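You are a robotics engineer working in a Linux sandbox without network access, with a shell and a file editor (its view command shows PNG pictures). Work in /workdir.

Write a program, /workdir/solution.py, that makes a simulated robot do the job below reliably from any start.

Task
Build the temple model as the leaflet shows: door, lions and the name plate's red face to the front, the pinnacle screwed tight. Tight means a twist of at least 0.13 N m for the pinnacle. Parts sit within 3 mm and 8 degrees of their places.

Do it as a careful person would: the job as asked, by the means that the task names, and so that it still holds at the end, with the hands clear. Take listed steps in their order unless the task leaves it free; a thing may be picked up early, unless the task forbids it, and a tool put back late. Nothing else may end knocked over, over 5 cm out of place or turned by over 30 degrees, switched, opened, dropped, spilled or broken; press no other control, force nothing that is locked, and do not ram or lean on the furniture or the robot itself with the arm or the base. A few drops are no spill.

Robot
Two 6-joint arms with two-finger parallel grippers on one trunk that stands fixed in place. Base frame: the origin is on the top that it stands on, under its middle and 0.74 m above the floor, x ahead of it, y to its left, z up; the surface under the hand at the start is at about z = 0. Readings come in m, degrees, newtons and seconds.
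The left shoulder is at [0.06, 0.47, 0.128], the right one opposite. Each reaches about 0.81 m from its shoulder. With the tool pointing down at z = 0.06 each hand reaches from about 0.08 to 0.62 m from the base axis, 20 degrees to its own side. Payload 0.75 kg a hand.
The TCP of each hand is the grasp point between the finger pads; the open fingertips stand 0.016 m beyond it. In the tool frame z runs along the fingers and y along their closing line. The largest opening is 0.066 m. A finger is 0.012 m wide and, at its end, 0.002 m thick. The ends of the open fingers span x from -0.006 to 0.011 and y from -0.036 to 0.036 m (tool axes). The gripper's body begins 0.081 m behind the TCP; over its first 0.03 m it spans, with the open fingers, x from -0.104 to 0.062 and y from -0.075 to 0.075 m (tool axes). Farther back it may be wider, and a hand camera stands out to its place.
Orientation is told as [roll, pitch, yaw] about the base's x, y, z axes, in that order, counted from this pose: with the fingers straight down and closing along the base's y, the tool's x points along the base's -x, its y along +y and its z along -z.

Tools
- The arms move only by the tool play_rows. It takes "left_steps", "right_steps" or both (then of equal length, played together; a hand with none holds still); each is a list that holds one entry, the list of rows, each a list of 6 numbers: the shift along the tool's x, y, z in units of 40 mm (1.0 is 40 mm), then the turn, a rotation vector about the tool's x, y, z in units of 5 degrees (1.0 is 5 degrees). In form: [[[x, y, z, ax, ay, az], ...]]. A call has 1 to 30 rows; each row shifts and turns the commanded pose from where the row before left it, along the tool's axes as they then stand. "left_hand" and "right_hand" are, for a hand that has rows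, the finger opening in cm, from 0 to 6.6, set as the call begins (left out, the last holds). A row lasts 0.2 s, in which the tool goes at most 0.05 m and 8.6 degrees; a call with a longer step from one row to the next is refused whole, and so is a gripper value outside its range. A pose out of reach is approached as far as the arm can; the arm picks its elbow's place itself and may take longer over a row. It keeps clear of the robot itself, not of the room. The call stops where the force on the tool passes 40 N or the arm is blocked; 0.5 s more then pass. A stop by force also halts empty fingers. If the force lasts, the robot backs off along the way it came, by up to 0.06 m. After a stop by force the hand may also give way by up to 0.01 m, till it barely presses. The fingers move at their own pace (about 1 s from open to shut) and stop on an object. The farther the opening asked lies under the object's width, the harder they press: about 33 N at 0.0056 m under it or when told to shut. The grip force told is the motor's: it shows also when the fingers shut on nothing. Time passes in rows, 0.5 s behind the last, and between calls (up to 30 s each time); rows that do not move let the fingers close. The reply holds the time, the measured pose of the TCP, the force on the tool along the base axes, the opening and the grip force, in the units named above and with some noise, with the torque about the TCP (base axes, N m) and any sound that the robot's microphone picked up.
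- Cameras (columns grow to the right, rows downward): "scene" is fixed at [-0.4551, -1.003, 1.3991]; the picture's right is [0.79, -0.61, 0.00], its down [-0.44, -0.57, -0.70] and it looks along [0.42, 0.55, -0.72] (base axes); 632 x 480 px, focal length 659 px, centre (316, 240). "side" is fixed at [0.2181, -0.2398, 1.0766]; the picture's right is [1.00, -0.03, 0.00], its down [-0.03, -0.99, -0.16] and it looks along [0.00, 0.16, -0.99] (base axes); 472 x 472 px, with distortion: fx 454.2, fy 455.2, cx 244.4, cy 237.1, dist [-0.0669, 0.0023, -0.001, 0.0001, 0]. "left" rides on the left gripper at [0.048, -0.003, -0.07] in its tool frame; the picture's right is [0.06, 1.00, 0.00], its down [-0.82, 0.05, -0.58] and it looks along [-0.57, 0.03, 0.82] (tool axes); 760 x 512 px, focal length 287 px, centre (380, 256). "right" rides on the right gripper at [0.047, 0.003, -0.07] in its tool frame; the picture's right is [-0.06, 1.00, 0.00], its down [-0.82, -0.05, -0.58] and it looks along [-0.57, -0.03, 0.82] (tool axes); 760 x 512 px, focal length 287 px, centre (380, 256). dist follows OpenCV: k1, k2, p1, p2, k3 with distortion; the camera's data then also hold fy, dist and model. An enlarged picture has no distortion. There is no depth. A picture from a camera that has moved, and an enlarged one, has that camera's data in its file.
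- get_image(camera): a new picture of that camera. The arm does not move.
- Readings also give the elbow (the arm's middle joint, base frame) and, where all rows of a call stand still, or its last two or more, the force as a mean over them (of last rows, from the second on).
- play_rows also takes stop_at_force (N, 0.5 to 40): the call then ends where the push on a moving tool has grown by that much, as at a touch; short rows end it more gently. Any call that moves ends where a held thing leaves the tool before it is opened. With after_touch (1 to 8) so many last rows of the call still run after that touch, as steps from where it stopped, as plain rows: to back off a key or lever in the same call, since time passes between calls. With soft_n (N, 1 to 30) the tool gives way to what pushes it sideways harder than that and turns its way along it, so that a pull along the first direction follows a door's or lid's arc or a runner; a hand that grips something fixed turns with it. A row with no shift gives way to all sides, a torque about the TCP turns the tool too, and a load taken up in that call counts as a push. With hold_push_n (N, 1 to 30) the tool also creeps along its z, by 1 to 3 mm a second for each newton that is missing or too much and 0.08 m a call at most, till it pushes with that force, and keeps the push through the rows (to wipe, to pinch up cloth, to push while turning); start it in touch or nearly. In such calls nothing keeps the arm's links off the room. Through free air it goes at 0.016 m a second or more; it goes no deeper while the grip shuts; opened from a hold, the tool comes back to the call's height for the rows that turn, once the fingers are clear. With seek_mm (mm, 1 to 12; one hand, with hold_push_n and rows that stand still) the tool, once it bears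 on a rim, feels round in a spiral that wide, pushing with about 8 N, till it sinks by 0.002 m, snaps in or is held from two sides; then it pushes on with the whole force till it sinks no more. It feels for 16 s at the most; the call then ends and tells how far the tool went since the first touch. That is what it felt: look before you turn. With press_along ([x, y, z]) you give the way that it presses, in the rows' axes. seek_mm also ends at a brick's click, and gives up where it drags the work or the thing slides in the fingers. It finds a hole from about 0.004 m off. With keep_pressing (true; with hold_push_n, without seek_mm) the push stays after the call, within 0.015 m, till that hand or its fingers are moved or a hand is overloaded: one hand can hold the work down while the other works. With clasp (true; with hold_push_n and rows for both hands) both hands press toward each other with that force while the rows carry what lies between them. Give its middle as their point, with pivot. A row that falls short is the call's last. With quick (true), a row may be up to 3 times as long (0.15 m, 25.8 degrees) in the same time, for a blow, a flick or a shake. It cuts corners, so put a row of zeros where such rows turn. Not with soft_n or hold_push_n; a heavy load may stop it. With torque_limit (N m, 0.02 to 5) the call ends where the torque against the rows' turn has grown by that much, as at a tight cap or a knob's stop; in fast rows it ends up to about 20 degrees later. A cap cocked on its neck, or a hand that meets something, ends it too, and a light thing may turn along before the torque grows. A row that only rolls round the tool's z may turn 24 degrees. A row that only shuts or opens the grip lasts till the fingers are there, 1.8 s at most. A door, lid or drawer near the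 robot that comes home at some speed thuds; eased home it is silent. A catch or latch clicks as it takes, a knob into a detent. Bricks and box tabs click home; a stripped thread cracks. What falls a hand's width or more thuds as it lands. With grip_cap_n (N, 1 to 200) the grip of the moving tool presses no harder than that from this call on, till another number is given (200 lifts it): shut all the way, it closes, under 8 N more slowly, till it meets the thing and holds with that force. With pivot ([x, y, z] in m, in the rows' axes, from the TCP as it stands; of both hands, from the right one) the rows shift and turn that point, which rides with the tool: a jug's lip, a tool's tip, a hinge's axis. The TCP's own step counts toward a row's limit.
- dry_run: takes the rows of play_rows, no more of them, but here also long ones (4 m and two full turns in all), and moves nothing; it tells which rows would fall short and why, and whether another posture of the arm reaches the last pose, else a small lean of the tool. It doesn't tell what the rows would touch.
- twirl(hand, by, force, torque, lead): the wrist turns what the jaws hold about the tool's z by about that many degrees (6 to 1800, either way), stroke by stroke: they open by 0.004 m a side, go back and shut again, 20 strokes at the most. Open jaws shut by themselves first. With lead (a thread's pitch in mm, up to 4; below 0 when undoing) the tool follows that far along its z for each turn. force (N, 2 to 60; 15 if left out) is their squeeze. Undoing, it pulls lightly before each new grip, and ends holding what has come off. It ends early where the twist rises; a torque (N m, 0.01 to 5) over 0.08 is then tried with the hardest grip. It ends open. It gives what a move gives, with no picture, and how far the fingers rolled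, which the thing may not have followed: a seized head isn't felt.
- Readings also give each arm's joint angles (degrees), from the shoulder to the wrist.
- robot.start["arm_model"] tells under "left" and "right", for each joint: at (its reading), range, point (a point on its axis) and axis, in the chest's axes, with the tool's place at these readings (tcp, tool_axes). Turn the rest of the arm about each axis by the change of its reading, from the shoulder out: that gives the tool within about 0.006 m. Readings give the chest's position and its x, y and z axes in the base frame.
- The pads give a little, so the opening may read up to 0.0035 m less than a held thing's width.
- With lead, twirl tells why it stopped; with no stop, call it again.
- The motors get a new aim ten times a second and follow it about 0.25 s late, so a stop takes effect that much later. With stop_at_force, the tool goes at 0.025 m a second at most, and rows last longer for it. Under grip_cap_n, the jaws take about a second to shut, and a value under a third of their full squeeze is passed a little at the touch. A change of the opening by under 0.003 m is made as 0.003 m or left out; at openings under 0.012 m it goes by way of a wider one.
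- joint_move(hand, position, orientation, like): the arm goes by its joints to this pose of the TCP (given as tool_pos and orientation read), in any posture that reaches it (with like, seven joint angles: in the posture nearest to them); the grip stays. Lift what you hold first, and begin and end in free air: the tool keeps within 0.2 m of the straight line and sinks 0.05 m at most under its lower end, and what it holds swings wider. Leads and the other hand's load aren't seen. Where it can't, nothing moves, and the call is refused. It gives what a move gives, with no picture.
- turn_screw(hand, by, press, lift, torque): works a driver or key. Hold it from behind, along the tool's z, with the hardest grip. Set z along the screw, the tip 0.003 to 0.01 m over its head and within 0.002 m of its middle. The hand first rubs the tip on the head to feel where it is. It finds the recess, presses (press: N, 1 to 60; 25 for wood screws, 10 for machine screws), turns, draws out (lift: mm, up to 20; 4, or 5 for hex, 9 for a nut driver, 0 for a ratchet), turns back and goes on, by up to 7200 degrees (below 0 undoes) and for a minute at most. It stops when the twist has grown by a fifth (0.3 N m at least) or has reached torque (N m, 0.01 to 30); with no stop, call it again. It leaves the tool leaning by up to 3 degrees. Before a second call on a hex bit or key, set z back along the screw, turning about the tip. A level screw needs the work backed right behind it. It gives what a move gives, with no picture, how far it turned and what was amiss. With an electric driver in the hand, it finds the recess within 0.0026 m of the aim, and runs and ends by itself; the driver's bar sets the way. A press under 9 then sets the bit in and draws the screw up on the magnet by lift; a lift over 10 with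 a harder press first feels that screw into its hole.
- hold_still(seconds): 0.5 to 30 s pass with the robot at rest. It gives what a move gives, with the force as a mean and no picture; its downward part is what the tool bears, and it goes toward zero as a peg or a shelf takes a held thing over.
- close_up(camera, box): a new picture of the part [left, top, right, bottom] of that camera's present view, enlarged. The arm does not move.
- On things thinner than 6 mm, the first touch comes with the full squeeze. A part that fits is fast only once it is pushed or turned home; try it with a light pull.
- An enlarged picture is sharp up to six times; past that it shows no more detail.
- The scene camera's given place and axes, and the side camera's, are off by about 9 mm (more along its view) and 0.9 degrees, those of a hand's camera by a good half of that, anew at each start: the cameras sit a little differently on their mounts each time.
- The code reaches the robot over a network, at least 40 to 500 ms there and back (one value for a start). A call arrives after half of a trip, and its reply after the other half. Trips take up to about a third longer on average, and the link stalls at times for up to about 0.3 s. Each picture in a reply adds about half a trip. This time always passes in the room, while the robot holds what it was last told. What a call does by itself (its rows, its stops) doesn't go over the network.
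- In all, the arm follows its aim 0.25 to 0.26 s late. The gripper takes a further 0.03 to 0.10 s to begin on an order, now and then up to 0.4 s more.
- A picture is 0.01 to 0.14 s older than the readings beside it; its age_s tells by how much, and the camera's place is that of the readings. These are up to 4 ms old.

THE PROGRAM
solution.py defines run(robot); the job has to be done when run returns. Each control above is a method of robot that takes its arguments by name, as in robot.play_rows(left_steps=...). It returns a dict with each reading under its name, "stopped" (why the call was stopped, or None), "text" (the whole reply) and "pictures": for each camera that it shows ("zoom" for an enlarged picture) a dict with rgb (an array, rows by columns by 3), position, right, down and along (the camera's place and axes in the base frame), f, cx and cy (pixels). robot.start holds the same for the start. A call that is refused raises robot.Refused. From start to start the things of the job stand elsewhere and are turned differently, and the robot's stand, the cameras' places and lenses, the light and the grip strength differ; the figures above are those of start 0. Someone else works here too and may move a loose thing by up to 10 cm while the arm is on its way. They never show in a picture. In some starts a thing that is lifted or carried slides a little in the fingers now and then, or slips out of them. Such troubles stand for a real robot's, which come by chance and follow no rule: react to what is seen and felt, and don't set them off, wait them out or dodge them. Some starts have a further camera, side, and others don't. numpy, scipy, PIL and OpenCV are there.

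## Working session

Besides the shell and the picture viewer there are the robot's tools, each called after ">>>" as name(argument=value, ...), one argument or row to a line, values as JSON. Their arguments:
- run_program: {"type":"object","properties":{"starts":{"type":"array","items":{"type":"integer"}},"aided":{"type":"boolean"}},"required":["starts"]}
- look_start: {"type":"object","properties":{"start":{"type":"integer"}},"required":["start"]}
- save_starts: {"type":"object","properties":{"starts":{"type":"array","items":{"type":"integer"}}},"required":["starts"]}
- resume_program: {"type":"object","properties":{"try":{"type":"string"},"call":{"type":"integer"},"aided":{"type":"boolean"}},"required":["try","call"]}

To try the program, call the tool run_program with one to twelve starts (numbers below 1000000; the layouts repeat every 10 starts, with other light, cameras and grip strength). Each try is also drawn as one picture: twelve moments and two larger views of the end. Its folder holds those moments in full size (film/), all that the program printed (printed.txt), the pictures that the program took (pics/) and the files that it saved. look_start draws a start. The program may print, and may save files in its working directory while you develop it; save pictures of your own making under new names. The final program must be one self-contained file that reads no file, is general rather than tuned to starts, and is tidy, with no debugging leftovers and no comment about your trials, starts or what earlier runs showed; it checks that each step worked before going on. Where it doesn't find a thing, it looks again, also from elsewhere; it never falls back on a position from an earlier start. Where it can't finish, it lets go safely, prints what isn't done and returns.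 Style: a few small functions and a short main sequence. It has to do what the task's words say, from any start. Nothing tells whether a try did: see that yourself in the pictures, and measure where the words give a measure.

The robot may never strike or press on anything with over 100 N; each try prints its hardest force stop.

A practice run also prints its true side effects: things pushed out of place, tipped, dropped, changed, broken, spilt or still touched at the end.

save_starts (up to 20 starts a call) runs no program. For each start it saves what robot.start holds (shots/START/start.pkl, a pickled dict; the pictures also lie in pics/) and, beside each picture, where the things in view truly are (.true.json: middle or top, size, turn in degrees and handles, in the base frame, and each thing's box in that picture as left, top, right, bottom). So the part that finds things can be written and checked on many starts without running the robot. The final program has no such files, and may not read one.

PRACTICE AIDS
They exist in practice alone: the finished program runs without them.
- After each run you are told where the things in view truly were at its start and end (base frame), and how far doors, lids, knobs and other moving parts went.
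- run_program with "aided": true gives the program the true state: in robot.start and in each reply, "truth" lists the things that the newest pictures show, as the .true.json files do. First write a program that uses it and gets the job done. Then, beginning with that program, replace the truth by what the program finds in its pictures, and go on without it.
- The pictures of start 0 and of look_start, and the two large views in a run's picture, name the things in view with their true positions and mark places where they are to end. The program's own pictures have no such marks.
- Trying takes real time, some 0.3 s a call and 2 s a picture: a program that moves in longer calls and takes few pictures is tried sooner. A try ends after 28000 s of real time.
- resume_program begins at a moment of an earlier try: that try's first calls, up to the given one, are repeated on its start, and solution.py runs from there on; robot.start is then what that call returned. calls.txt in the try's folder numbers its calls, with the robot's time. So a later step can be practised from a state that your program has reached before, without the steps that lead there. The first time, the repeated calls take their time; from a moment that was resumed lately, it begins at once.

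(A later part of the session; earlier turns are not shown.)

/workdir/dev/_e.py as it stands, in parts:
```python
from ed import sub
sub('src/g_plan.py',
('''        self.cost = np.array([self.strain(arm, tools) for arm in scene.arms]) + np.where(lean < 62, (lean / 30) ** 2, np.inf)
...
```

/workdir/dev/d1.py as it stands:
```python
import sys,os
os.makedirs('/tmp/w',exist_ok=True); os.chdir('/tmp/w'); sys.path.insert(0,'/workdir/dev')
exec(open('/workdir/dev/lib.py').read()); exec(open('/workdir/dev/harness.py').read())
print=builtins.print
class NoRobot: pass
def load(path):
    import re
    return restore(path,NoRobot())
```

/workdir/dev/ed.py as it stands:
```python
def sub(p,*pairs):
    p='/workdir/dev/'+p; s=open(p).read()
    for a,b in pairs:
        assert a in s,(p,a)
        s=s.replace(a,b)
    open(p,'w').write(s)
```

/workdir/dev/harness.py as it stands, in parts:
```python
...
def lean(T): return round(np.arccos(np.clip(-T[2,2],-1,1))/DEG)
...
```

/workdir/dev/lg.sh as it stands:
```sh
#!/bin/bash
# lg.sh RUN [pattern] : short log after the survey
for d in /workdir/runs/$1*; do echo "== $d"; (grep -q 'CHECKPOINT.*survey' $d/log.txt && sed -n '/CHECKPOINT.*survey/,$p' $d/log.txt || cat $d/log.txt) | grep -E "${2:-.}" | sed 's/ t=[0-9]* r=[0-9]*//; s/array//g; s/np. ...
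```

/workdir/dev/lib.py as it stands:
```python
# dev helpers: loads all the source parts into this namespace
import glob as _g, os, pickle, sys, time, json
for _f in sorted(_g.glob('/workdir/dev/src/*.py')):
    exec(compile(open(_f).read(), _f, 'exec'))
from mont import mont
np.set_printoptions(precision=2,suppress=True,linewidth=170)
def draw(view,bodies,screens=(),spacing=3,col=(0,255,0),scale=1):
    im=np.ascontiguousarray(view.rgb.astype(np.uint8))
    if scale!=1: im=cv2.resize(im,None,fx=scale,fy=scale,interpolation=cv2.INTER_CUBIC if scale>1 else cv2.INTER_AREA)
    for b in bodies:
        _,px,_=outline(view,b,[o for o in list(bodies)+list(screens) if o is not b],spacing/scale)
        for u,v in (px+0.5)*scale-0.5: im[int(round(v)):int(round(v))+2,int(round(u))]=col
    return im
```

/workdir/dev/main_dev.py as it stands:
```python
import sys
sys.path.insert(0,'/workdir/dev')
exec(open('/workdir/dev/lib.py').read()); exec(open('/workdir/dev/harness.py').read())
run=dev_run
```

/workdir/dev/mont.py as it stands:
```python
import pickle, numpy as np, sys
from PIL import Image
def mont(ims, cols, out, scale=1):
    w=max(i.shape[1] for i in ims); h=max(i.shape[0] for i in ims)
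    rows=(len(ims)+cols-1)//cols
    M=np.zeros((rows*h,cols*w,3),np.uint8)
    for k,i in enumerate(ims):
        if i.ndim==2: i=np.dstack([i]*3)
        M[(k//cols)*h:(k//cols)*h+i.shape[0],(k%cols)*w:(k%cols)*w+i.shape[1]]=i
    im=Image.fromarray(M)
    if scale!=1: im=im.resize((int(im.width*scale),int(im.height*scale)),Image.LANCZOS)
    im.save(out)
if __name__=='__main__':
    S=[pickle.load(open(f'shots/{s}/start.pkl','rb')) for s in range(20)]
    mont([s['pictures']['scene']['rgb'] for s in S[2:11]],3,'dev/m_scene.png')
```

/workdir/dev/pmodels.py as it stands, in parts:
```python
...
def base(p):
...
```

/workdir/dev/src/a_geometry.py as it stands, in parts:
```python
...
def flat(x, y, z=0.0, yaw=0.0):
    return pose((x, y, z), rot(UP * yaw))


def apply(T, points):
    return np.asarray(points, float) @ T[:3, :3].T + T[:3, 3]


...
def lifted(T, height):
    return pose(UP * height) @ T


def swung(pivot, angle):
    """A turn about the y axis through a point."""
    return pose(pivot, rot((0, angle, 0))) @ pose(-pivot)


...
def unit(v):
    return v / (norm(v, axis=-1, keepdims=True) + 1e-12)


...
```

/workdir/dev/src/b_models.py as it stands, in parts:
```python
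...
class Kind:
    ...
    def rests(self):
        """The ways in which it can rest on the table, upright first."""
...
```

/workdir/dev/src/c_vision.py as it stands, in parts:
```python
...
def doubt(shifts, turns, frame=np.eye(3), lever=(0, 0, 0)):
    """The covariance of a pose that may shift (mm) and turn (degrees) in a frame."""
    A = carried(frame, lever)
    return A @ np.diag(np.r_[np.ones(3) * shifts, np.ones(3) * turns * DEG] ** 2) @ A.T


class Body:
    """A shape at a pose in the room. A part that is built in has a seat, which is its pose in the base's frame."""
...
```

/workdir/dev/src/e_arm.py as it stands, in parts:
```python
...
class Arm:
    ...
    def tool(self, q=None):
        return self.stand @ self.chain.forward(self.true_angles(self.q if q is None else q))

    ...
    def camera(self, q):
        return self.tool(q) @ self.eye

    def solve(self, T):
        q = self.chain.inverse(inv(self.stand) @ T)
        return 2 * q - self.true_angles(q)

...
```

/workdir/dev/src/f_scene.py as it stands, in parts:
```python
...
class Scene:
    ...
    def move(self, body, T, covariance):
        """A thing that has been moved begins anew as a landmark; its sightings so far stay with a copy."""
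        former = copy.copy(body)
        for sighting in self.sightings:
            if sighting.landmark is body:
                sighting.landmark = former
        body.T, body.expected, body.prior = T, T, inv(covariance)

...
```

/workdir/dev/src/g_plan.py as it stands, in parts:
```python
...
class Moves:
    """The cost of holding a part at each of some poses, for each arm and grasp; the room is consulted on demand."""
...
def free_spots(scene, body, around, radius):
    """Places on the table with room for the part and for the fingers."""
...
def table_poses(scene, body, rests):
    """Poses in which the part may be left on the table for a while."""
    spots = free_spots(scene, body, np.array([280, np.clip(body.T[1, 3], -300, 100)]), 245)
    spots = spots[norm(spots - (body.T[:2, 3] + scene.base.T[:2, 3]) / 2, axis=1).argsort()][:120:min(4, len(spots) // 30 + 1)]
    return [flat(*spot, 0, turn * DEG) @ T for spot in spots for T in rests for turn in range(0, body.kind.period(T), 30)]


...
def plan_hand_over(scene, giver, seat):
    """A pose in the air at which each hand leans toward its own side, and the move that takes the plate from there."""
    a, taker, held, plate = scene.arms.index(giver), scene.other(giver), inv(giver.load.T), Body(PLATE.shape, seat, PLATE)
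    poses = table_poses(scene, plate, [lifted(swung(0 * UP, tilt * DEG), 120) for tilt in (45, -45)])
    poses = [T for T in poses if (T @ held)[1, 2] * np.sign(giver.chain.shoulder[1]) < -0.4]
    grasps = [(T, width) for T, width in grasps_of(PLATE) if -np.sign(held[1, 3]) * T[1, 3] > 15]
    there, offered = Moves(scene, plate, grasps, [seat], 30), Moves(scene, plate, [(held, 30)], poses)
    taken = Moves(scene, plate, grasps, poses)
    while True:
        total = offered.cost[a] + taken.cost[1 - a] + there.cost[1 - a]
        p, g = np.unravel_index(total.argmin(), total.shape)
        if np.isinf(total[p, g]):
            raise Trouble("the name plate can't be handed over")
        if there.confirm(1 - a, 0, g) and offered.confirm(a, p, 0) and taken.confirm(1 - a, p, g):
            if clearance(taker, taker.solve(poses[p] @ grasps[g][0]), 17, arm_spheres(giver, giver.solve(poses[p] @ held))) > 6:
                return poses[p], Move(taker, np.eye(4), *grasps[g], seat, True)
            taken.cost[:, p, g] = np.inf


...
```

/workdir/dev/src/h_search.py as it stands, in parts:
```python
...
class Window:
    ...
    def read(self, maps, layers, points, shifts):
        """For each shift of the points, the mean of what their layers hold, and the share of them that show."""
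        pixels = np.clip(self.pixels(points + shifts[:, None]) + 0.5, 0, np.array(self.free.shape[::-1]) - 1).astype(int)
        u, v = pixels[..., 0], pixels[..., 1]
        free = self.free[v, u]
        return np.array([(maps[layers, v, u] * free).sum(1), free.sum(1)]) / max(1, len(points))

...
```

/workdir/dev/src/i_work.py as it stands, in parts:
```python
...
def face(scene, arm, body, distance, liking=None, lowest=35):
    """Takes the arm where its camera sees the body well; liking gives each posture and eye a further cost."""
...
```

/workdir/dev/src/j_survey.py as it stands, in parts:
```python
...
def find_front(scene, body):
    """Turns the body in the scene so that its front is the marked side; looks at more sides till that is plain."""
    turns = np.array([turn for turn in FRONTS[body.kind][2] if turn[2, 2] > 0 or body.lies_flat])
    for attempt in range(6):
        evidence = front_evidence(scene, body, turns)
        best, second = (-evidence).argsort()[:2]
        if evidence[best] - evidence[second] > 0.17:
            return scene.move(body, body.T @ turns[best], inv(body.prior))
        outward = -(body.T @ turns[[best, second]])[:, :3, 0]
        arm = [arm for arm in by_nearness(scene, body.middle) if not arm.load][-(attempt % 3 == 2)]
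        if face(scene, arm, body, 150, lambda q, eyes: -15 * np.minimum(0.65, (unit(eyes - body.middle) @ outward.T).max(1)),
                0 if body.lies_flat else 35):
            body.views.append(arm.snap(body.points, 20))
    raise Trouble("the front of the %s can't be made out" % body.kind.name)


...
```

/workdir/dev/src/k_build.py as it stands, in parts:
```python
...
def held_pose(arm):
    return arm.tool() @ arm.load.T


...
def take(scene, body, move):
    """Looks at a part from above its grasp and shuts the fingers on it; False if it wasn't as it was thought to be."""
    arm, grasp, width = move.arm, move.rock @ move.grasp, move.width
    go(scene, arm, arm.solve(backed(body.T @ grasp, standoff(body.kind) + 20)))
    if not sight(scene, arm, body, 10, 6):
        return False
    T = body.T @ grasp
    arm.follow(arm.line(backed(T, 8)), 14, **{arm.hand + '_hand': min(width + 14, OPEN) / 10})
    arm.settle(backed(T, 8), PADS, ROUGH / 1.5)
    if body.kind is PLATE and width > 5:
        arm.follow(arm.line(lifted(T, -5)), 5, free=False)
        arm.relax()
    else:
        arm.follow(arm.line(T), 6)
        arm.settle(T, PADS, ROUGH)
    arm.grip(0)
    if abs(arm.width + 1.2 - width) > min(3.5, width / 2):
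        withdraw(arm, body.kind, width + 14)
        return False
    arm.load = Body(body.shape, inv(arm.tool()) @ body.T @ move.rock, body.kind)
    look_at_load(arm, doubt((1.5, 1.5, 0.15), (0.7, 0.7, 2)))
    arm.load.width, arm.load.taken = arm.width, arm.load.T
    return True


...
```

```bash
cd /workdir/dev; ./lg.sh 029 "FORCED|LOOKED|PLAN|PRINT|TRUTH|grip|front|STOPPED|EXTRA|SEAT|REVIEW" 190 | awk '!seen[substr($0,index($0,"]"))]++ || /^==/' | cut -c1-190
```

```text
== /workdir/runs/029_start70
[78] front plate [0.38 0. ]
[78] PLAN plate [468. 93. 5.] left lean 0 (0, ([178., -48., 9.])) rock 0 [ 0. 0. 21.] True
[84] grip 0 -> 2.0 32.8
[88] FORCED plate [375. 54. 101.] low 101 tilt [9. 9. 0.]
[91] grip 0 -> 0.0 25.9
[92] PRINT the plate slipped out of the fingers
[93] grip 33 -> 33.0 0.0
[124] LOOKED_FOR plate [305. -16. 101.] found [442. 4. 1.] -1 89 truth [('name ', [0.427, 0.003, 0.002], -91.0, 90)]
[124] REVIEWED 0
[124] PLAN plate [442. 4. 1.] left lean 8 False rock 0 [ 7. 27. 15.] False
[131] grip 0 -> 29.0 32.8
[133] PLAN OVER [ 95. -143. 120.] giver 45 [-73.79 34.49 65.48 -48.34 66.43 0.61] taker 45 [113.97 -13.05 133.03 -53.06 64.49 15.5 ] 0 [ 0. -20. 21.]
[136] front plate [0. 0.08 0. 0.43]
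[136] PLAN OVER [ 95. 157. 120.] giver 46 [-107.1 -22.4 140.13 51.02 56.23 -11.42] taker 45 [73.18 45.71 46.55 42.28 79.41 4.98] 0 [ 0. -20. 21.]
[146] grip 0 -> 2.0 32.9
[149] grip 40.0 -> 40.0 0.0
[157] grip 0 -> 2.6 7.3
[160] grip 0 -> 2.0 33.1
[177] grip 0 -> 2.6 6.9
[180] grip 12 -> 12.6 0.1
[184] grip 4.8 -> 5.2 0.0
[186] grip 16.2 -> 16.2 0.1
[193] SEAT plate True [('name ', [0.178, -0.052, 0.024], -90.0, 0)]
[193] TRUTH [('name ', [0.178, -0.052, 0.024], -90.0, 0), ('templ', [0.278, -0.051, 0.033], -90.0, 0)]
[193] front plate [0. 0.]
[195] front plate [0.45 0. ]
[195] PLAN plate [178. -50. 9.] right lean 0 (0, ([178., -50., 9.])) rock 0 [ 0. 0. 21.] True
[201] grip 0 -> 2.0 33.6
[207] FORCED plate [179. -47. 35.] low 40 tilt [ -5. -10. -0.]
[210] grip 0 -> 0.0 25.6
[212] grip 33 -> 32.599999999999994 0.0
[242] LOOKED_FOR plate [172. -53. 25.] found [176. -48. 13.] 0 15 truth [('name ', [0.181, -0.051, 0.028], -91.0, 11)]
[242] front plate [ 0.4 -0.28]
[242] PLAN plate [176. -48. 13.] right lean 15 (0, ([178., -50., 9.])) rock 0 [ 0. 0. 21.] True
[248] grip 0 -> 2.5 33.0
[256] grip 0 -> 2.6 7.6
[259] grip 0 -> 2.0 33.0
[272] grip 12 -> 12.6 0.0
[274] grip 4.8 -> 5.3 0.1
[276] grip 16.3 -> 16.299999999999997 0.1
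[283] SEAT plate True [('name ', [0.179, -0.05, 0.024], -90.0, 0)]
[283] TRUTH [('name ', [0.179, -0.05, 0.024], -90.0, 0), ('templ', [0.279, -0.05, 0.033], -90.0, 0)]
[285] front plate [0.39 0. ]
[285] PLAN plate [178. -50. 9.] right lean 0 (0, ([178., -49., 9.])) rock 0 [ 0. 0. 21.] True
[299] FORCED plate [172. -43. 28.] low 28 tilt [ -2. -15. 0.]
[302] grip 0 -> 0.0 25.8
[333] LOOKED_FOR plate [172. -50. 35.] found [152. -48. 1.] 6 91 truth [('name ', [0.137, -0.05, 0.002], -86.0, 90)]
[333] PRINT the plate can't be taken where it is
 SEEN.clear(); assemble(scene); log('TRUTH',tru('plate','temple base',robot=robot))
== /workdir/runs/029_start71
[80] front plate [0. 0.4]
[80] PLAN plate [393. 136. 5.] left lean 25 (25, ([ 223., -150., 9.])) rock 0 [ 0. 0. 23.] True
[85] grip 0 -> 2.0 30.2
[89] FORCED plate [390. 104. 125.] low 117 tilt [ 8. -26. 0.]
[92] grip 0 -> 0.0 23.9
[94] grip 33 -> 33.099999999999994 0.1
[129] LOOKED_FOR plate [354. 6. 117.] found [343. 197. 1.] 173 90 truth [('name ', [0.362, 0.196, 0.002], -97.0, 90)]
[129] PLAN plate [343. 197. 1.] left lean 8 False rock 0 [ 7. -25. 15.] False
[136] grip 0 -> 29.0 30.1
[138] PRINT the plate can't be handed over
[138] PRINT there is no room to leave the plate
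== /workdir/runs/029_start72
[76] PLAN plate [519. 79. 5.] left lean 25 (25, ([ 226., -150., 9.])) rock 0 [ 0. 0. 23.] True
[86] FORCED plate [ 328. -110. 107.] low 115 tilt [ 1. 21. 0.]
[91] grip 33 -> 32.9 0.2
[152] LOOKED_FOR plate [ 241. -143. 116.] found [359. -30. 14.] 29 87 truth [('name ', [0.346, -0.032, 0.016], -80.0, 93)]
[152] PLAN plate [359. -30. 14.] left lean 13 False rock 0 [ 7. -27. 15.] False
[160] grip 0 -> 29.0 33.0
[162] PLAN OVER [455. 25. 120.] giver 46 [-33.96 42.79 52.74 -45.02 71.06 158.33] taker 45 [42.19 32.38 70.54 39.91 51.22 23.3 ] 0 [ 0. 20. 21.]
[166] front plate [ 0. -0.03 0. 0.28]
[166] PLAN OVER [275. 25. 120.] giver 46 [-46.55 22.14 88.44 -47.99 75.96 22.78] taker 45 [ 79.43 14.85 99.12 -51.06 43.92 -11.18] 0 [ 0. 20. 21.]
[186] grip 0 -> 2.5 7.2
[189] grip 0 -> 2.0 32.3
[199] grip 0 -> 2.5 7.9
[207] grip 4.8 -> 5.2 0.1
[217] SEAT plate True [('name ', [0.228, -0.15, 0.024], -90.0, 0)]
[217] TRUTH [('name ', [0.228, -0.15, 0.024], -90.0, 0), ('templ', [0.329, -0.15, 0.033], -90.0, 0)]
[219] front plate [0.48 0. ]
[219] PLAN plate [ 226. -150. 9.] right lean 0 (0, ([ 226., -150., 9.])) rock 0 [ 0. 0. 21.] True
[224] grip 0 -> 2.0 32.4
[231] FORCED plate [ 221. -141. 30.] low 29 tilt [-6. 19. -0.]
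[236] grip 33 -> 32.9 0.0
[254] LOOKED_FOR plate [ 219. -152. 33.] found [ 177. -150. 1.] 180 90 truth [('name ', [0.194, -0.15, 0.002], -90.0, 90)]
== /workdir/runs/029_start75
[78] front plate [0.43 0. ]
[78] PLAN plate [476. 125. 5.] left lean 0 (0, ([223., -49., 9.])) rock 0 [ 0. 0. 21.] True
[83] grip 0 -> 2.1 33.3
[87] FORCED plate [257. -36. 101.] low 96 tilt [-3. 8. -0.]
[90] grip 0 -> 0.0 26.1
[121] LOOKED_FOR plate [223. -48. 37.] found [257. -33. 20.] 7 90 truth [('name ', [0.247, -0.035, 0.02], -84.0, 90)]
[121] PLAN plate [257. -33. 20.] left lean 0 False rock 0 [ 6. 26. 15.] False
[128] grip 0 -> 29.1 33.1
[130] PLAN OVER [ 95. -145. 120.] giver 45 [-79.8 27.8 77.26 -42.25 41.16 -29.36] taker 45 [ 98.81 -28.77 145.57 -46.43 36.58 -11.9 ] 0 [ 0. -20. 21.]
[133] front plate [ 0. -0.29 0. -0.29]
[135] front plate [ 0.5 -0.29 0.12 -0.29]
[135] PLAN OVER [ 95. -145. 120.] giver 45 [-80.09 27.78 77.45 -41.55 40.18 -30.02] taker 45 [ 98.81 -28.77 145.57 -46.43 36.58 -11.9 ] 0 [ 0. -20. 21.]
[149] grip 40.1 -> 39.9 0.1
[157] grip 0 -> 2.7 7.3
[160] grip 0 -> 2.1 33.0
[170] grip 0 -> 2.7 7.5
[176] grip 4.8 -> 5.1000000000000005 0.0
[178] grip 16.1 -> 16.2 0.1
[185] SEAT plate True [('name ', [0.228, -0.052, 0.024], -90.0, 0)]
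[185] TRUTH [('name ', [0.228, -0.052, 0.024], -90.0, 0), ('templ', [0.328, -0.051, 0.033], -90.0, 0)]
[187] front plate [ 0. -0.28]
[187] PLAN plate [223. -50. 9.] right lean 0 (0, ([223., -50., 9.])) rock 0 [ 0. 0. 21.] True
[199] FORCED plate [219. -57. 35.] low 27 tilt [11. 21. 0.]
[202] grip 0 -> 2.1 32.8
[205] grip 0 -> 2.7 7.6
[208] grip 0 -> 2.1 33.4
[223] grip 4.8 -> 5.4 0.1
[225] grip 16.4 -> 16.2 0.1
[233] SEAT plate False [('name ', [0.228, -0.053, 0.029], -90.0, 7)]
[233] front plate [ 0.49 -0.29]
[233] PLAN plate [223. -53. 12.] right lean 7 (0, ([223., -50., 9.])) rock 0 [ 0. 0. 21.] True
[238] grip 0 -> 2.1 32.9
[249] grip 0 -> 2.1 32.6
[257] grip 0 -> 2.7 7.4
[273] SEAT plate True [('name ', [0.228, -0.05, 0.024], -90.0, 0)]
[273] TRUTH [('name ', [0.228, -0.05, 0.024], -90.0, 0), ('templ', [0.328, -0.051, 0.033], -90.0, 0)]
[275] front plate [ 0. -0.29]
[281] grip 0 -> 2.1 33.1
[287] FORCED plate [221. -57. 45.] low 39 tilt [-4. 17. -0.]
[290] grip 0 -> 0.0 25.4
[322] LOOKED_FOR plate [215. -52. 19.] found [226. -54. 20.] -20 90 truth [('name ', [0.245, -0.061, 0.02], -111.0, 90)]
[322] PLAN plate [226. -54. 20.] left lean 1 False rock 0 [-6. 26. 15.] False
[330] PLAN OVER [ 95. 185. 120.] giver 45 [-94.81 -35.45 149.67 41.91 30.85 23.91] taker 45 [76.82 34.03 67.1 41.55 48.54 34.47] 0 [ 0. -20. 21.]
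[333] front plate [ 0.26 0. -0.03 0. ]
[333] PLAN OVER [125. 185. 120.] giver 45 [-56.97 -30.19 146.56 -49.86 30.2 156.26] taker 45 [82.71 29.5 74.88 10.86 30.53 83.34] 0 [ 0. -20. 21.]
[344] grip 40.1 -> 39.9 0.0
[352] grip 0 -> 2.7 7.8
[369] grip 0 -> 2.7 7.2
[375] grip 4.8 -> 5.1000000000000005 0.1
[385] SEAT plate True [('name ', [0.228, -0.053, 0.024], -90.0, 0)]
[385] TRUTH [('name ', [0.228, -0.053, 0.024], -90.0, 0), ('templ', [0.328, -0.052, 0.033], -89.0, 0)]
[386] grip 33 -> 33.300000000000004 0.1
== /workdir/runs/029_start77
[76] front plate [0.4 0. ]
[76] PLAN plate [528. 175. 5.] left lean 0 (0, ([231., -52., 9.])) rock 0 [ 0. 0. 21.] True
[82] grip 0 -> 2.2 22.5
[86] FORCED plate [443. 94. 102.] low 98 tilt [-5. 19. 0.]
[89] grip 0 -> 0.0 16.2
[91] grip 33 -> 33.0 0.1
[123] LOOKED_FOR plate [374. 18. 100.] found [453. 158. 1.] 28 90 truth [('name ', [0.436, 0.153, 0.002], -62.0, 90)]
[123] PLAN plate [453. 158. 1.] left lean 0 False rock 0 [ 6. 26. 15.] False
[130] grip 0 -> 29.3 21.5
== /workdir/runs/029_start79
[75] PLAN plate [500. 172. 5.] left lean 0 (0, ([225., -49., 9.])) rock 0 [ 0. 0. 21.] True
[83] grip 0 -> 1.9 33.2
[87] FORCED plate [224. -58. 68.] low 75 tilt [ 6. -15. 0.]
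[92] grip 33 -> 32.9 0.1
[121] LOOKED_FOR plate [226. -49. 40.] found [218. -71. 19.] -170 90 truth [('name ', [0.235, -0.069, 0.02], -80.0, 90)]
[121] PLAN plate [218. -71. 19.] left lean 0 False rock 0 [ 6. -26. 15.] False
[130] grip 0 -> 28.9 33.3
[132] PLAN OVER [ 125. -144. 120.] giver 45 [-73.44 37.69 60.33 -39.46 53.04 157.4 ] taker 45 [100.76 -22.73 141.54 -53.35 36.83 -14.02] 0 [ 0. 20. 21.]
[135] front plate [ 0. -0.18 0. -0.19]
[147] PRINT the front of the plate can't be made out
[153] grip 39.9 -> 40.0 0.0
```

```bash
cd /workdir/dev; export OMP_NUM_THREADS=1 OPENBLAS_NUM_THREADS=1; ls ../runs/029_start71/ck* ../runs/029_start77/ck* ../runs/029_start79/ck*; sed -n '/PLAN OVER/,$p' ../runs/029_start79/log.txt | cut -c1-200 | head -50
cat > t3.py <<'E'
exec(open('/workdir/dev/d1.py').read())
import glob
for d in ('029_start71','029_start77'):
    scene=load(sorted(glob.glob(f'/workdir/runs/{d}/ck_1*.pkl'))[-1]); arm=scene.arms[0]
    body = Body(arm.load.shape, held_pose(arm), arm.load.kind)
    poses = np.array(table_poses(scene, body, body.kind.rests[:5])); print(len(poses),np.unique(poses[:,:2,3].round(-1),axis=0).shape,[T[2,:].round(2) for T in PLATE.rests])
    print(free_spots(scene, body, np.array([280, np.clip(body.T[1, 3], -300, 100)]), 245))
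    moves = Moves(scene, body, [(inv(arm.load.taken), arm.load.width)], lifted(poses, 3))
    print(np.isfinite(moves.cost).sum((1,2)),inv(arm.load.taken))
E
python t3.py
```

```text
../runs/029_start71/ck_129.pkl
../runs/029_start71/ck_138.pkl
../runs/029_start71/ck_77.pkl
../runs/029_start77/ck_123.pkl
../runs/029_start77/ck_132.pkl
../runs/029_start77/ck_76.pkl
../runs/029_start79/ck_121.pkl
../runs/029_start79/ck_156.pkl
../runs/029_start79/ck_158.pkl
../runs/029_start79/ck_160.pkl
../runs/029_start79/ck_162.pkl
../runs/029_start79/ck_164.pkl
../runs/029_start79/ck_166.pkl
../runs/029_start79/ck_168.pkl
../runs/029_start79/ck_75.pkl
[132 t=254 r=306] PLAN OVER [ 125. -144.  120.] giver 45 [-73.44  37.69  60.33 -39.46  53.04 157.4 ] taker 45 [100.76 -22.73 141.54 -53.35  36.83 -14.02] 0 [ 0. 20. 21.]
[133 t=260 r=312]   go left 1 [ 145. -155.  140.]
[134 t=260 r=313]   fit 46 look_at_load name_plate left m=0.60 s=0.46 [-0.15 -0.01 -0.02 -0.2  -0.04  0.14]
[134 t=260 r=313]   fit 47 look_at_load name_plate left m=0.55 [-0.09 -0.22  0.02 -0.11  0.19  0.38]
[134 t=260 r=314]   LOAD name plate [-0.15 -0.01 -0.02 -0.2  -0.04  0.14]
[135 t=260 r=315]  front name plate [ 0.   -0.18  0.   -0.19]
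[136 t=268 r=322]   go right 1 [  50. -204.  171.]
[137 t=268 r=324]  front name plate [ 0.   -0.18  0.   -0.19]
[138 t=269 r=325]   go right 1 [  21. -206.  171.]
[139 t=269 r=327]  front name plate [ 0.   -0.18  0.   -0.19]
[140 t=271 r=328]   go right 1 [  20. -221.  173.]
[141 t=271 r=330]  front name plate [ 0.   -0.18  0.   -0.19]
[142 t=273 r=332]   go right 1 [  70. -203.  172.]
[143 t=273 r=334]  front name plate [ 0.   -0.18  0.   -0.19]
[144 t=276 r=336]   go right 1 [  33. -222.  168.]
[145 t=276 r=337]  front name plate [ 0.   -0.18  0.   -0.19]
[146 t=279 r=339]   go right 1 [  15. -205.  178.]
[147 t=279 r=339] PRINT the front of the name plate can't be made out
[148 t=285 r=345]   go right 1 [ 299. -540.  261.]
[149 t=289 r=351]   go left 2 [148. -77.  46.]
[150 t=289 r=352]   fit 48 look_at_load name_plate left m=0.58 s=0.84 [-0.01  0.08 -0.04 -0.01 -0.08 -0.11]
[150 t=289 r=352]   fit 49 look_at_load name_plate left m=0.83 [-0.15 -0.79 -1.44 -0.36  0.01 -0.11]
[150 t=289 r=352]   SLID name plate [-1.92 -1.77 -2.96 -0.85  0.88 -0.11]
[153 t=293 r=356]   grip 39.9 -> 40.0 0.0
[155 t=298 r=360]   go left 1 [274. -39. 166.]
[156 t=298 r=360]   fit 50 measure base left m=0.78 [-0.19 -0.01 -0.07  0.02  0.02 -0.05]
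[156 t=298 r=360]   measure base [-0.19 -0.01 -0.07  0.02  0.02 -0.05]
[156 t=298 r=360] CHECKPOINT 156 recovered
[156 t=298 r=361] PRINT the name plate can't be taken where it is
[157 t=300 r=363]   go left 1 [286. -33. 173.]
[158 t=300 r=364]   fit 51 measure base left m=0.81 [-0.05  0.13 -0.31  0.05  0.02 -0.05]
[158 t=300 r=364]   measure base [-0.05  0.13 -0.31  0.05  0.02 -0.05]
[158 t=300 r=364] CHECKPOINT 158 recovered
[158 t=300 r=365] PRINT the name plate can't be taken where it is
[159 t=303 r=366]   go left 1 [280. -18. 217.]
[160 t=303 r=367]   fit 52 measure base left m=0.80 [ 0.07  0.24  0.1   0.01 -0.01 -0.03]
[160 t=303 r=367]   measure base [ 0.07  0.24  0.1   0.01 -0.01 -0.03]
[160 t=303 r=367] CHECKPOINT 160 recovered
[160 t=303 r=368] PRINT the name plate can't be taken where it is
[161 t=306 r=370]   go left 1 [288. -22. 209.]
[162 t=306 r=370]   fit 53 measure base left m=0.81 [-0.09  0.06 -0.07  0.03 -0.05 -0.02]
[162 t=306 r=370]   measure base [-0.09  0.06 -0.07  0.03 -0.05 -0.02]
[162 t=306 r=371] CHECKPOINT 162 recovered
[162 t=306 r=371] PRINT the name plate can't be taken where it is
[163 t=308 r=372]   go left 1 [297. -12. 232.]
[164 t=308 r=373]   fit 54 measure base left m=0.85 [ 0.08  0.04 -0.27  0.01 -0.06  0.02]
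[164 t=308 r=373]   measure base [ 0.08  0.04 -0.27  0.01 -0.06  0.02]
[164 t=308 r=373] CHECKPOINT 164 recovered
[164 t=308 r=374] PRINT the name plate can't be taken where it is
[165 t=311 r=375]   go left 1 [309. -31. 169.]
1008 (226, 2) [array([0., 0., 1., 0.]), array([-1. ,  0. ,  0. ,  1.4]), array([1.  , 0.  , 0.  , 1.46]), array([-0.,  0., -1., 30.])]
[[ 95. 125.]
 [ 95. 155.]
 [ 95. 185.]
 [ 95. 215.]
 [ 95. 245.]
 [ 95. 275.]
 [125. -25.]
 [125. 155.]
 [125. 185.]
 [125. 215.]
 [125. 245.]
 [125. 275.]
 [125. 305.]
 [155. 155.]
 [155. 185.]
 [155. 215.]
 [155. 245.]
 [155. 275.]
 [155. 305.]
 [185. 155.]
 [185. 185.]
 [185. 215.]
 [185. 245.]
 [185. 275.]
 [185. 305.]
 [185. 335.]
 [215. 155.]
 [215. 185.]
 [215. 215.]
 [215. 245.]
 [215. 275.]
 [215. 305.]
 [215. 335.]
 [245. 185.]
 [245. 215.]
 [245. 245.]
 [245. 275.]
 [245. 305.]
 [245. 335.]
 [275. 185.]
 [275. 215.]
 [275. 245.]
 [275. 275.]
 [275. 305.]
 [275. 335.]
 [305. 185.]
 [305. 215.]
 [305. 245.]
 [305. 275.]
 [305. 305.]
 [305. 335.]
 [335. 335.]
 [455. 335.]
 [485.  95.]
 [485. 275.]
 [485. 305.]
 [485. 335.]
 [515.  95.]
 [515. 245.]
 [515. 275.]
 [515. 305.]
 [515. 335.]]
[211   1] [[  0.14   0.01  -0.99  17.54]
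 [ -0.99  -0.01  -0.14 -20.49]
 [ -0.01   1.     0.01  19.43]
 [  0.     0.     0.     1.  ]]
1200 (268, 2) [array([0., 0., 1., 0.]), array([-1. ,  0. ,  0. ,  1.4]), array([1.  , 0.  , 0.  , 1.46]), array([-0.,  0., -1., 30.])]
[[ 95. 245.]
 [ 95. 275.]
 [125. -55.]
 [125. -25.]
 [125. 215.]
 [125. 245.]
 [125. 275.]
 [125. 305.]
 [155. 155.]
 [155. 185.]
 [155. 215.]
 [155. 245.]
 [155. 275.]
 [155. 305.]
 [185. 155.]
 [185. 185.]
 [185. 215.]
 [185. 245.]
 [185. 275.]
 [185. 305.]
 [185. 335.]
 [215. 185.]
 [215. 215.]
 [215. 245.]
 [215. 275.]
 [215. 305.]
 [215. 335.]
 [245. 245.]
 [245. 275.]
 [245. 305.]
 [245. 335.]
 [275. 245.]
 [275. 275.]
 [275. 305.]
 [275. 335.]
 [305. 245.]
 [305. 275.]
 [305. 305.]
 [305. 335.]
 [335. 245.]
 [335. 275.]
 [335. 305.]
 [335. 335.]
 [365. 335.]
 [395. 335.]
 [455. 335.]
 [485. 335.]
 [515. 275.]
 [515. 305.]
 [515. 335.]]
[271  12] [[ 0.    0.   -1.   17.34]
 [-1.    0.02 -0.   27.02]
 [ 0.02  1.    0.   20.59]
 [ 0.    0.    0.    1.  ]]
```

```bash
cd /workdir/dev; for s in 71 77; do sed -n '/REVIEWED\|CHECKPOINT.*recovered/,$p' ../runs/029_start$s/log.txt | cut -c1-200 | head -16; done; ls ../runs/029_start71/fit_04* ../runs/029_start77/fit_04*; cat show.py
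```

```text
[129 t=251 r=297] REVIEWED 0
[129 t=251 r=297] CHECKPOINT 129 recovered
[129 t=251 r=297] PLAN name plate [343. 197.   1.] left lean 8 False rock 0 [  7. -25.  15.] False
[130 t=258 r=302]   go left 1 [360. 209.  75.]
[131 t=258 r=303]   fit 40 measure name_plate left m=0.94 [ 0.34 -0.11 -1.38 -1.77  0.9  -0.13]
[131 t=258 r=303]   measure name_plate [ 0.34 -0.11 -1.38 -1.77  0.9  -0.13]
[133 t=262 r=306]   settle True 1 [-1.03 -0.64 -1.47  0.11 -0.66 -0.42]
[136 t=266 r=309]   grip 0 -> 29.0 30.1
[137 t=266 r=311]   fit 41 look_at_load name_plate left m=0.33 s=0.71 [-0.36 -0.38  0.01 -0.3  -0.05 -0.32]
[137 t=266 r=311]   fit 42 look_at_load name_plate left m=0.29 [ 0.37 -0.29 -0.42  0.72 -0.22  0.2 ]
[137 t=266 r=311]   LOAD name plate [0. 0. 0. 0. 0. 0.]
[138 t=268 r=314] PRINT the name plate can't be handed over
[138 t=268 r=317] PRINT there is no room to leave the name plate
[138 t=268 r=319] PRINT there is no room to leave the name plate
[138 t=268 r=321] PRINT there is no room to leave the name plate
[138 t=268 r=324] PRINT there is no room to leave the name plate
[123 t=255 r=315] REVIEWED 0
[123 t=255 r=315] CHECKPOINT 123 recovered
[123 t=255 r=315] PLAN name plate [453. 158.   1.] left lean 0 False rock 0 [ 6. 26. 15.] False
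[125 t=268 r=323]   go left 2 [424. 176.  74.]
[126 t=268 r=324]   fit 42 measure name_plate left m=0.81 [-0.2   0.74 -1.52 -1.3  -0.83  0.16]
[126 t=268 r=324]   measure name_plate [-0.2   0.74 -1.52 -1.3  -0.83  0.16]
[130 t=274 r=329]   grip 0 -> 29.3 21.5
[131 t=274 r=330]   fit 43 look_at_load name_plate left m=0.19 s=0.70 [ 0.17 -1.17 -0.01 -0.09 -0.04  0.14]
[131 t=274 r=330]   fit 44 look_at_load name_plate left m=0.11 [-0.49  1.76  0.76 -0.87 -0.42 -0.67]
[131 t=274 r=330]   LOAD name plate [0. 0. 0. 0. 0. 0.]
[132 t=277 r=334] PRINT the name plate can't be handed over
[132 t=277 r=337] PRINT there is no room to leave the name plate
[132 t=277 r=340] PRINT there is no room to leave the name plate
[132 t=277 r=343] PRINT there is no room to leave the name plate
[132 t=277 r=346] PRINT there is no room to leave the name plate
[132 t=277 r=350] PRINT there is no room to leave the name plate
../runs/029_start71/fit_040_name_plate.jpg
../runs/029_start71/fit_041_name_plate.jpg
../runs/029_start71/fit_042_name_plate.jpg
../runs/029_start77/fit_040_base.jpg
../runs/029_start77/fit_041_insp0.jpg
../runs/029_start77/fit_041_insp1.jpg
../runs/029_start77/fit_042_name_plate.jpg
../runs/029_start77/fit_043_name_plate.jpg
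../runs/029_start77/fit_044_name_plate.jpg
import sys,glob,cv2,numpy as np
sys.path.insert(0,'/workdir/dev')
from mont import mont
d=glob.glob(f'/workdir/runs/{sys.argv[1]}*')[0]; ims=[]
for n in sys.argv[2].split(','):
    for k in (range(int(n.split('-')[0]),int(n.split('-')[1])+1) if '-' in n else [int(n)]):
        for f in glob.glob(f'{d}/fit_{k:03d}_*'):
            im=cv2.imread(f)[...,::-1]; s=float(sys.argv[4]) if len(sys.argv)>4 else .7
            im=np.ascontiguousarray(cv2.resize(im,None,fx=s,fy=s,interpolation=cv2.INTER_AREA)); cv2.putText(im,str(k),(5,20),0,.7,(0,255,255),2); ims.append(im)
mont(ims,int(sys.argv[3]) if len(sys.argv)>3 else 3,'/workdir/dev/m.png')
```

```bash
cd /workdir/dev; python show.py 029_start71 40,41 2 0.7; cp m.png m2.png; python show.py 029_start77 42,43 2 0.7; python -c "
import cv2,numpy as np
a=cv2.imread('m2.png');b=cv2.imread('m.png');cv2.imwrite('m.png',np.vstack([a,b]))"
```

```text
(no output)
```

View /workdir/dev/m.png

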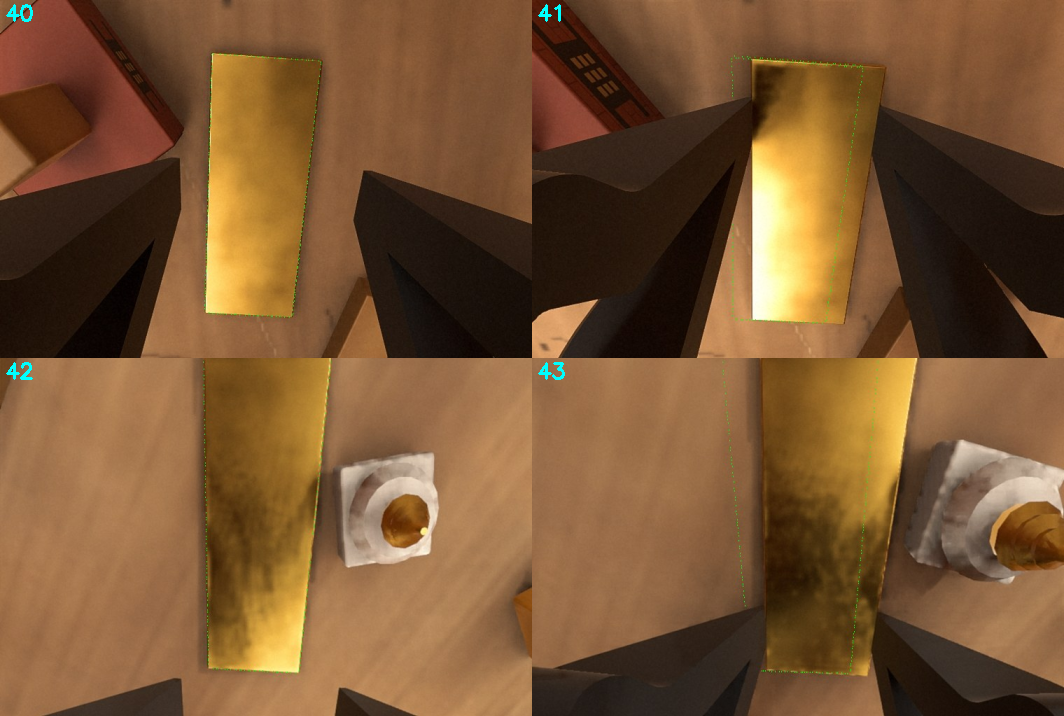

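```bash
cd /workdir/dev; export OMP_NUM_THREADS=1 OPENBLAS_NUM_THREADS=1
python - <<'E'
from ed import sub
sub('src/g_plan.py',
('''    poses = table_poses(scene, plate, [lifted(swung(0 * UP, tilt * DEG), 120) for tilt in (45, -45)])
''','''    poses = [flat(x, y, z, turn * DEG) @ swung(0 * UP, tilt * DEG) for x, y, z, turn, tilt
             in itertools.product((200, 270, 340), (-110, 0, 110), (150, 200), range(0, 360, 30), (45, -45))]
'''))
sub('src/k_build.py',
('''    arm.load = Body(body.shape, inv(arm.tool()) @ body.T @ move.rock, body.kind)
''','''    T = inv(arm.tool()) @ body.T @ move.rock
    arm.load = Body(body.shape, flat(0, -apply(T @ move.grasp, PADS)[1]) @ T, body.kind)
'''))
sub('src/j_survey.py',("0 if body.lies_flat else 35","-15 if body.lies_flat else 35"))
E
cat > t3.py <<'E'
exec(open('/workdir/dev/d1.py').read())
import glob
def go(scene,arm,q,**k): arm.q=q
for d,n in (('029_start71',138),('029_start77',132),('029_start79',156)):
    S=load(f'/workdir/runs/{d}/ck_{n}.pkl'); a=S.arms[0]; o=S.arms[1]
    if not a.load:
        b=next(b for b in S.things if b.kind is PLATE); S.things.remove(b); a.load=Body(b.shape,G,PLATE); a.width=29
    else: a.load.T[1,3]-=apply(a.load.T,(0,0,15))[1]; G=a.load.T
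    G0=a.load.T
    for turn in FRONTS[PLATE][2]:
        a.load.T=G0@turn; t=time.time()
        try:
            T,mv=plan_hand_over(S,a,S.base.T@STEPS[5][1])
            print(d,round(time.time()-t,1),T[:3,3].round(),'giver',lean(T@inv(a.load.T)),(a.solve(T@inv(a.load.T))/DEG).round(),'taker',lean(T@mv.grasp),(mv.arm.solve(T@mv.grasp)/DEG).round(),lean(mv.goal@mv.grasp),apply(mv.grasp,PADS).round())
            a.q=a.solve(T@inv(a.load.T)); body=S.add(PLATE,T,doubt(3,2)); out=(T@inv(a.load.T))[:3,2]; o.q=o.solve(PARKED['right'])
            r=face(S,o,body,150,lambda q,eyes:-15*np.minimum(0.65,unit(eyes-body.middle)@out),-15)
            print('   ',r,unit(o.camera(o.q)[:3,3]-body.middle)@out,o.tool()[:3,3].round(),lean(o.tool())); S.things.remove(body)
        except Trouble as e: print(e)
E
python t3.py
```

```text
029_start71 0.8 [ 200. -110.  200.] giver 46 [-65.  28.  62. -36.  56. 153.] taker 45 [ 80. -23. 125. -24.  36. -57.] 0 [ 0. 20. 21.]
    True 0.5558264516051382 [ 188. -189.  263.] 66
029_start71 0.2 [ 200. -110.  200.] giver 46 [-65.  28.  62. -36.  56. 153.] taker 45 [ 80. -23. 125. -24.  36. -57.] 0 [  0. -20.  21.]
    True 0.5299196315298526 [ 225. -204.  259.] 71
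029_start71 1.0 [ 200. -110.  150.] giver 45 [-71.  22.  80. -32.  40. -49.] taker 45 [ 47. -13. 126.  50.  44.  14.] 5 [  0. -20.  21.]
    True 0.4969412922991667 [ 247. -225.  215.] 70
029_start71 1.3 [ 200. -110.  150.] giver 45 [-71.  22.  80. -32.  40. -49.] taker 45 [ 47. -13. 126.  50.  44.  14.] 5 [ 0. 20. 21.]
    True 0.5167745475471132 [ 214. -197.  203.] 69
029_start77 0.1 [ 200. -110.  200.] giver 45 [-67.  25.  68. -38.  64. 155.] taker 45 [ 70. -25. 127. -11.  35. -73.] 0 [  0. -20.  21.]
    True 0.48399232536988895 [ 218. -201.  253.] 72
029_start77 0.1 [ 200. -110.  150.] giver 45 [-76.  20.  85. -18.  33. 118.] taker 45 [ 49. -15. 129.  49.  39.  18.] 0 [ 0. 20. 21.]
    True 0.5542180894113312 [ 220. -194.  206.] 71
029_start77 0.1 [ 200. -110.  150.] giver 45 [-69.  24.  79. -23.  39. -54.] taker 45 [  58.  -21.  133.   43.   34. -151.] 0 [ 0. 20. 21.]
    True 0.5849616694464165 [ 234. -195.  198.] 72
029_start77 0.1 [ 200. -110.  150.] giver 45 [-69.  24.  79. -23.  39. -54.] taker 45 [ 57. -20. 133.  44.  35.  27.] 0 [  0. -20.  21.]
    True 0.49085685923610345 [ 247. -228.  206.] 69
029_start79 0.2 [ 200. -110.  150.] giver 45 [-76.  20.  84. -18.  31. 121.] taker 45 [ 51. -15. 128.  44.  39.  20.] 0 [  0. -20.  21.]
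    True 0.5828329284383537 [ 235. -220.  204.] 71
029_start79 0.1 [ 200. -110.  150.] giver 45 [-76.  20.  84. -18.  31. 121.] taker 45 [  52.  -15.  129.   44.   38. -159.] 0 [ 0. 20. 21.]
    True 0.5972224209038474 [ 208. -207.  204.] 70
029_start79 0.2 [ 200. -110.  150.] giver 45 [-70.  24.  78. -24.  36. -51.] taker 45 [ 58. -19. 132.  40.  35.  29.] 0 [ 0. 20. 21.]
    True 0.5704793630921586 [ 214. -199.  195.] 72
029_start79 0.1 [ 200. -110.  150.] giver 45 [-70.  24.  78. -24.  36. -51.] taker 45 [  59.  -20.  133.   39.   34. -149.] 0 [  0. -20.  21.]
    True 0.5668505913155222 [ 205. -190.  203.] 68
```

```bash
cd /workdir/dev; cp -r src old/src_030; cp main_dev.py ../solution.py
```

```text
(no output)
```

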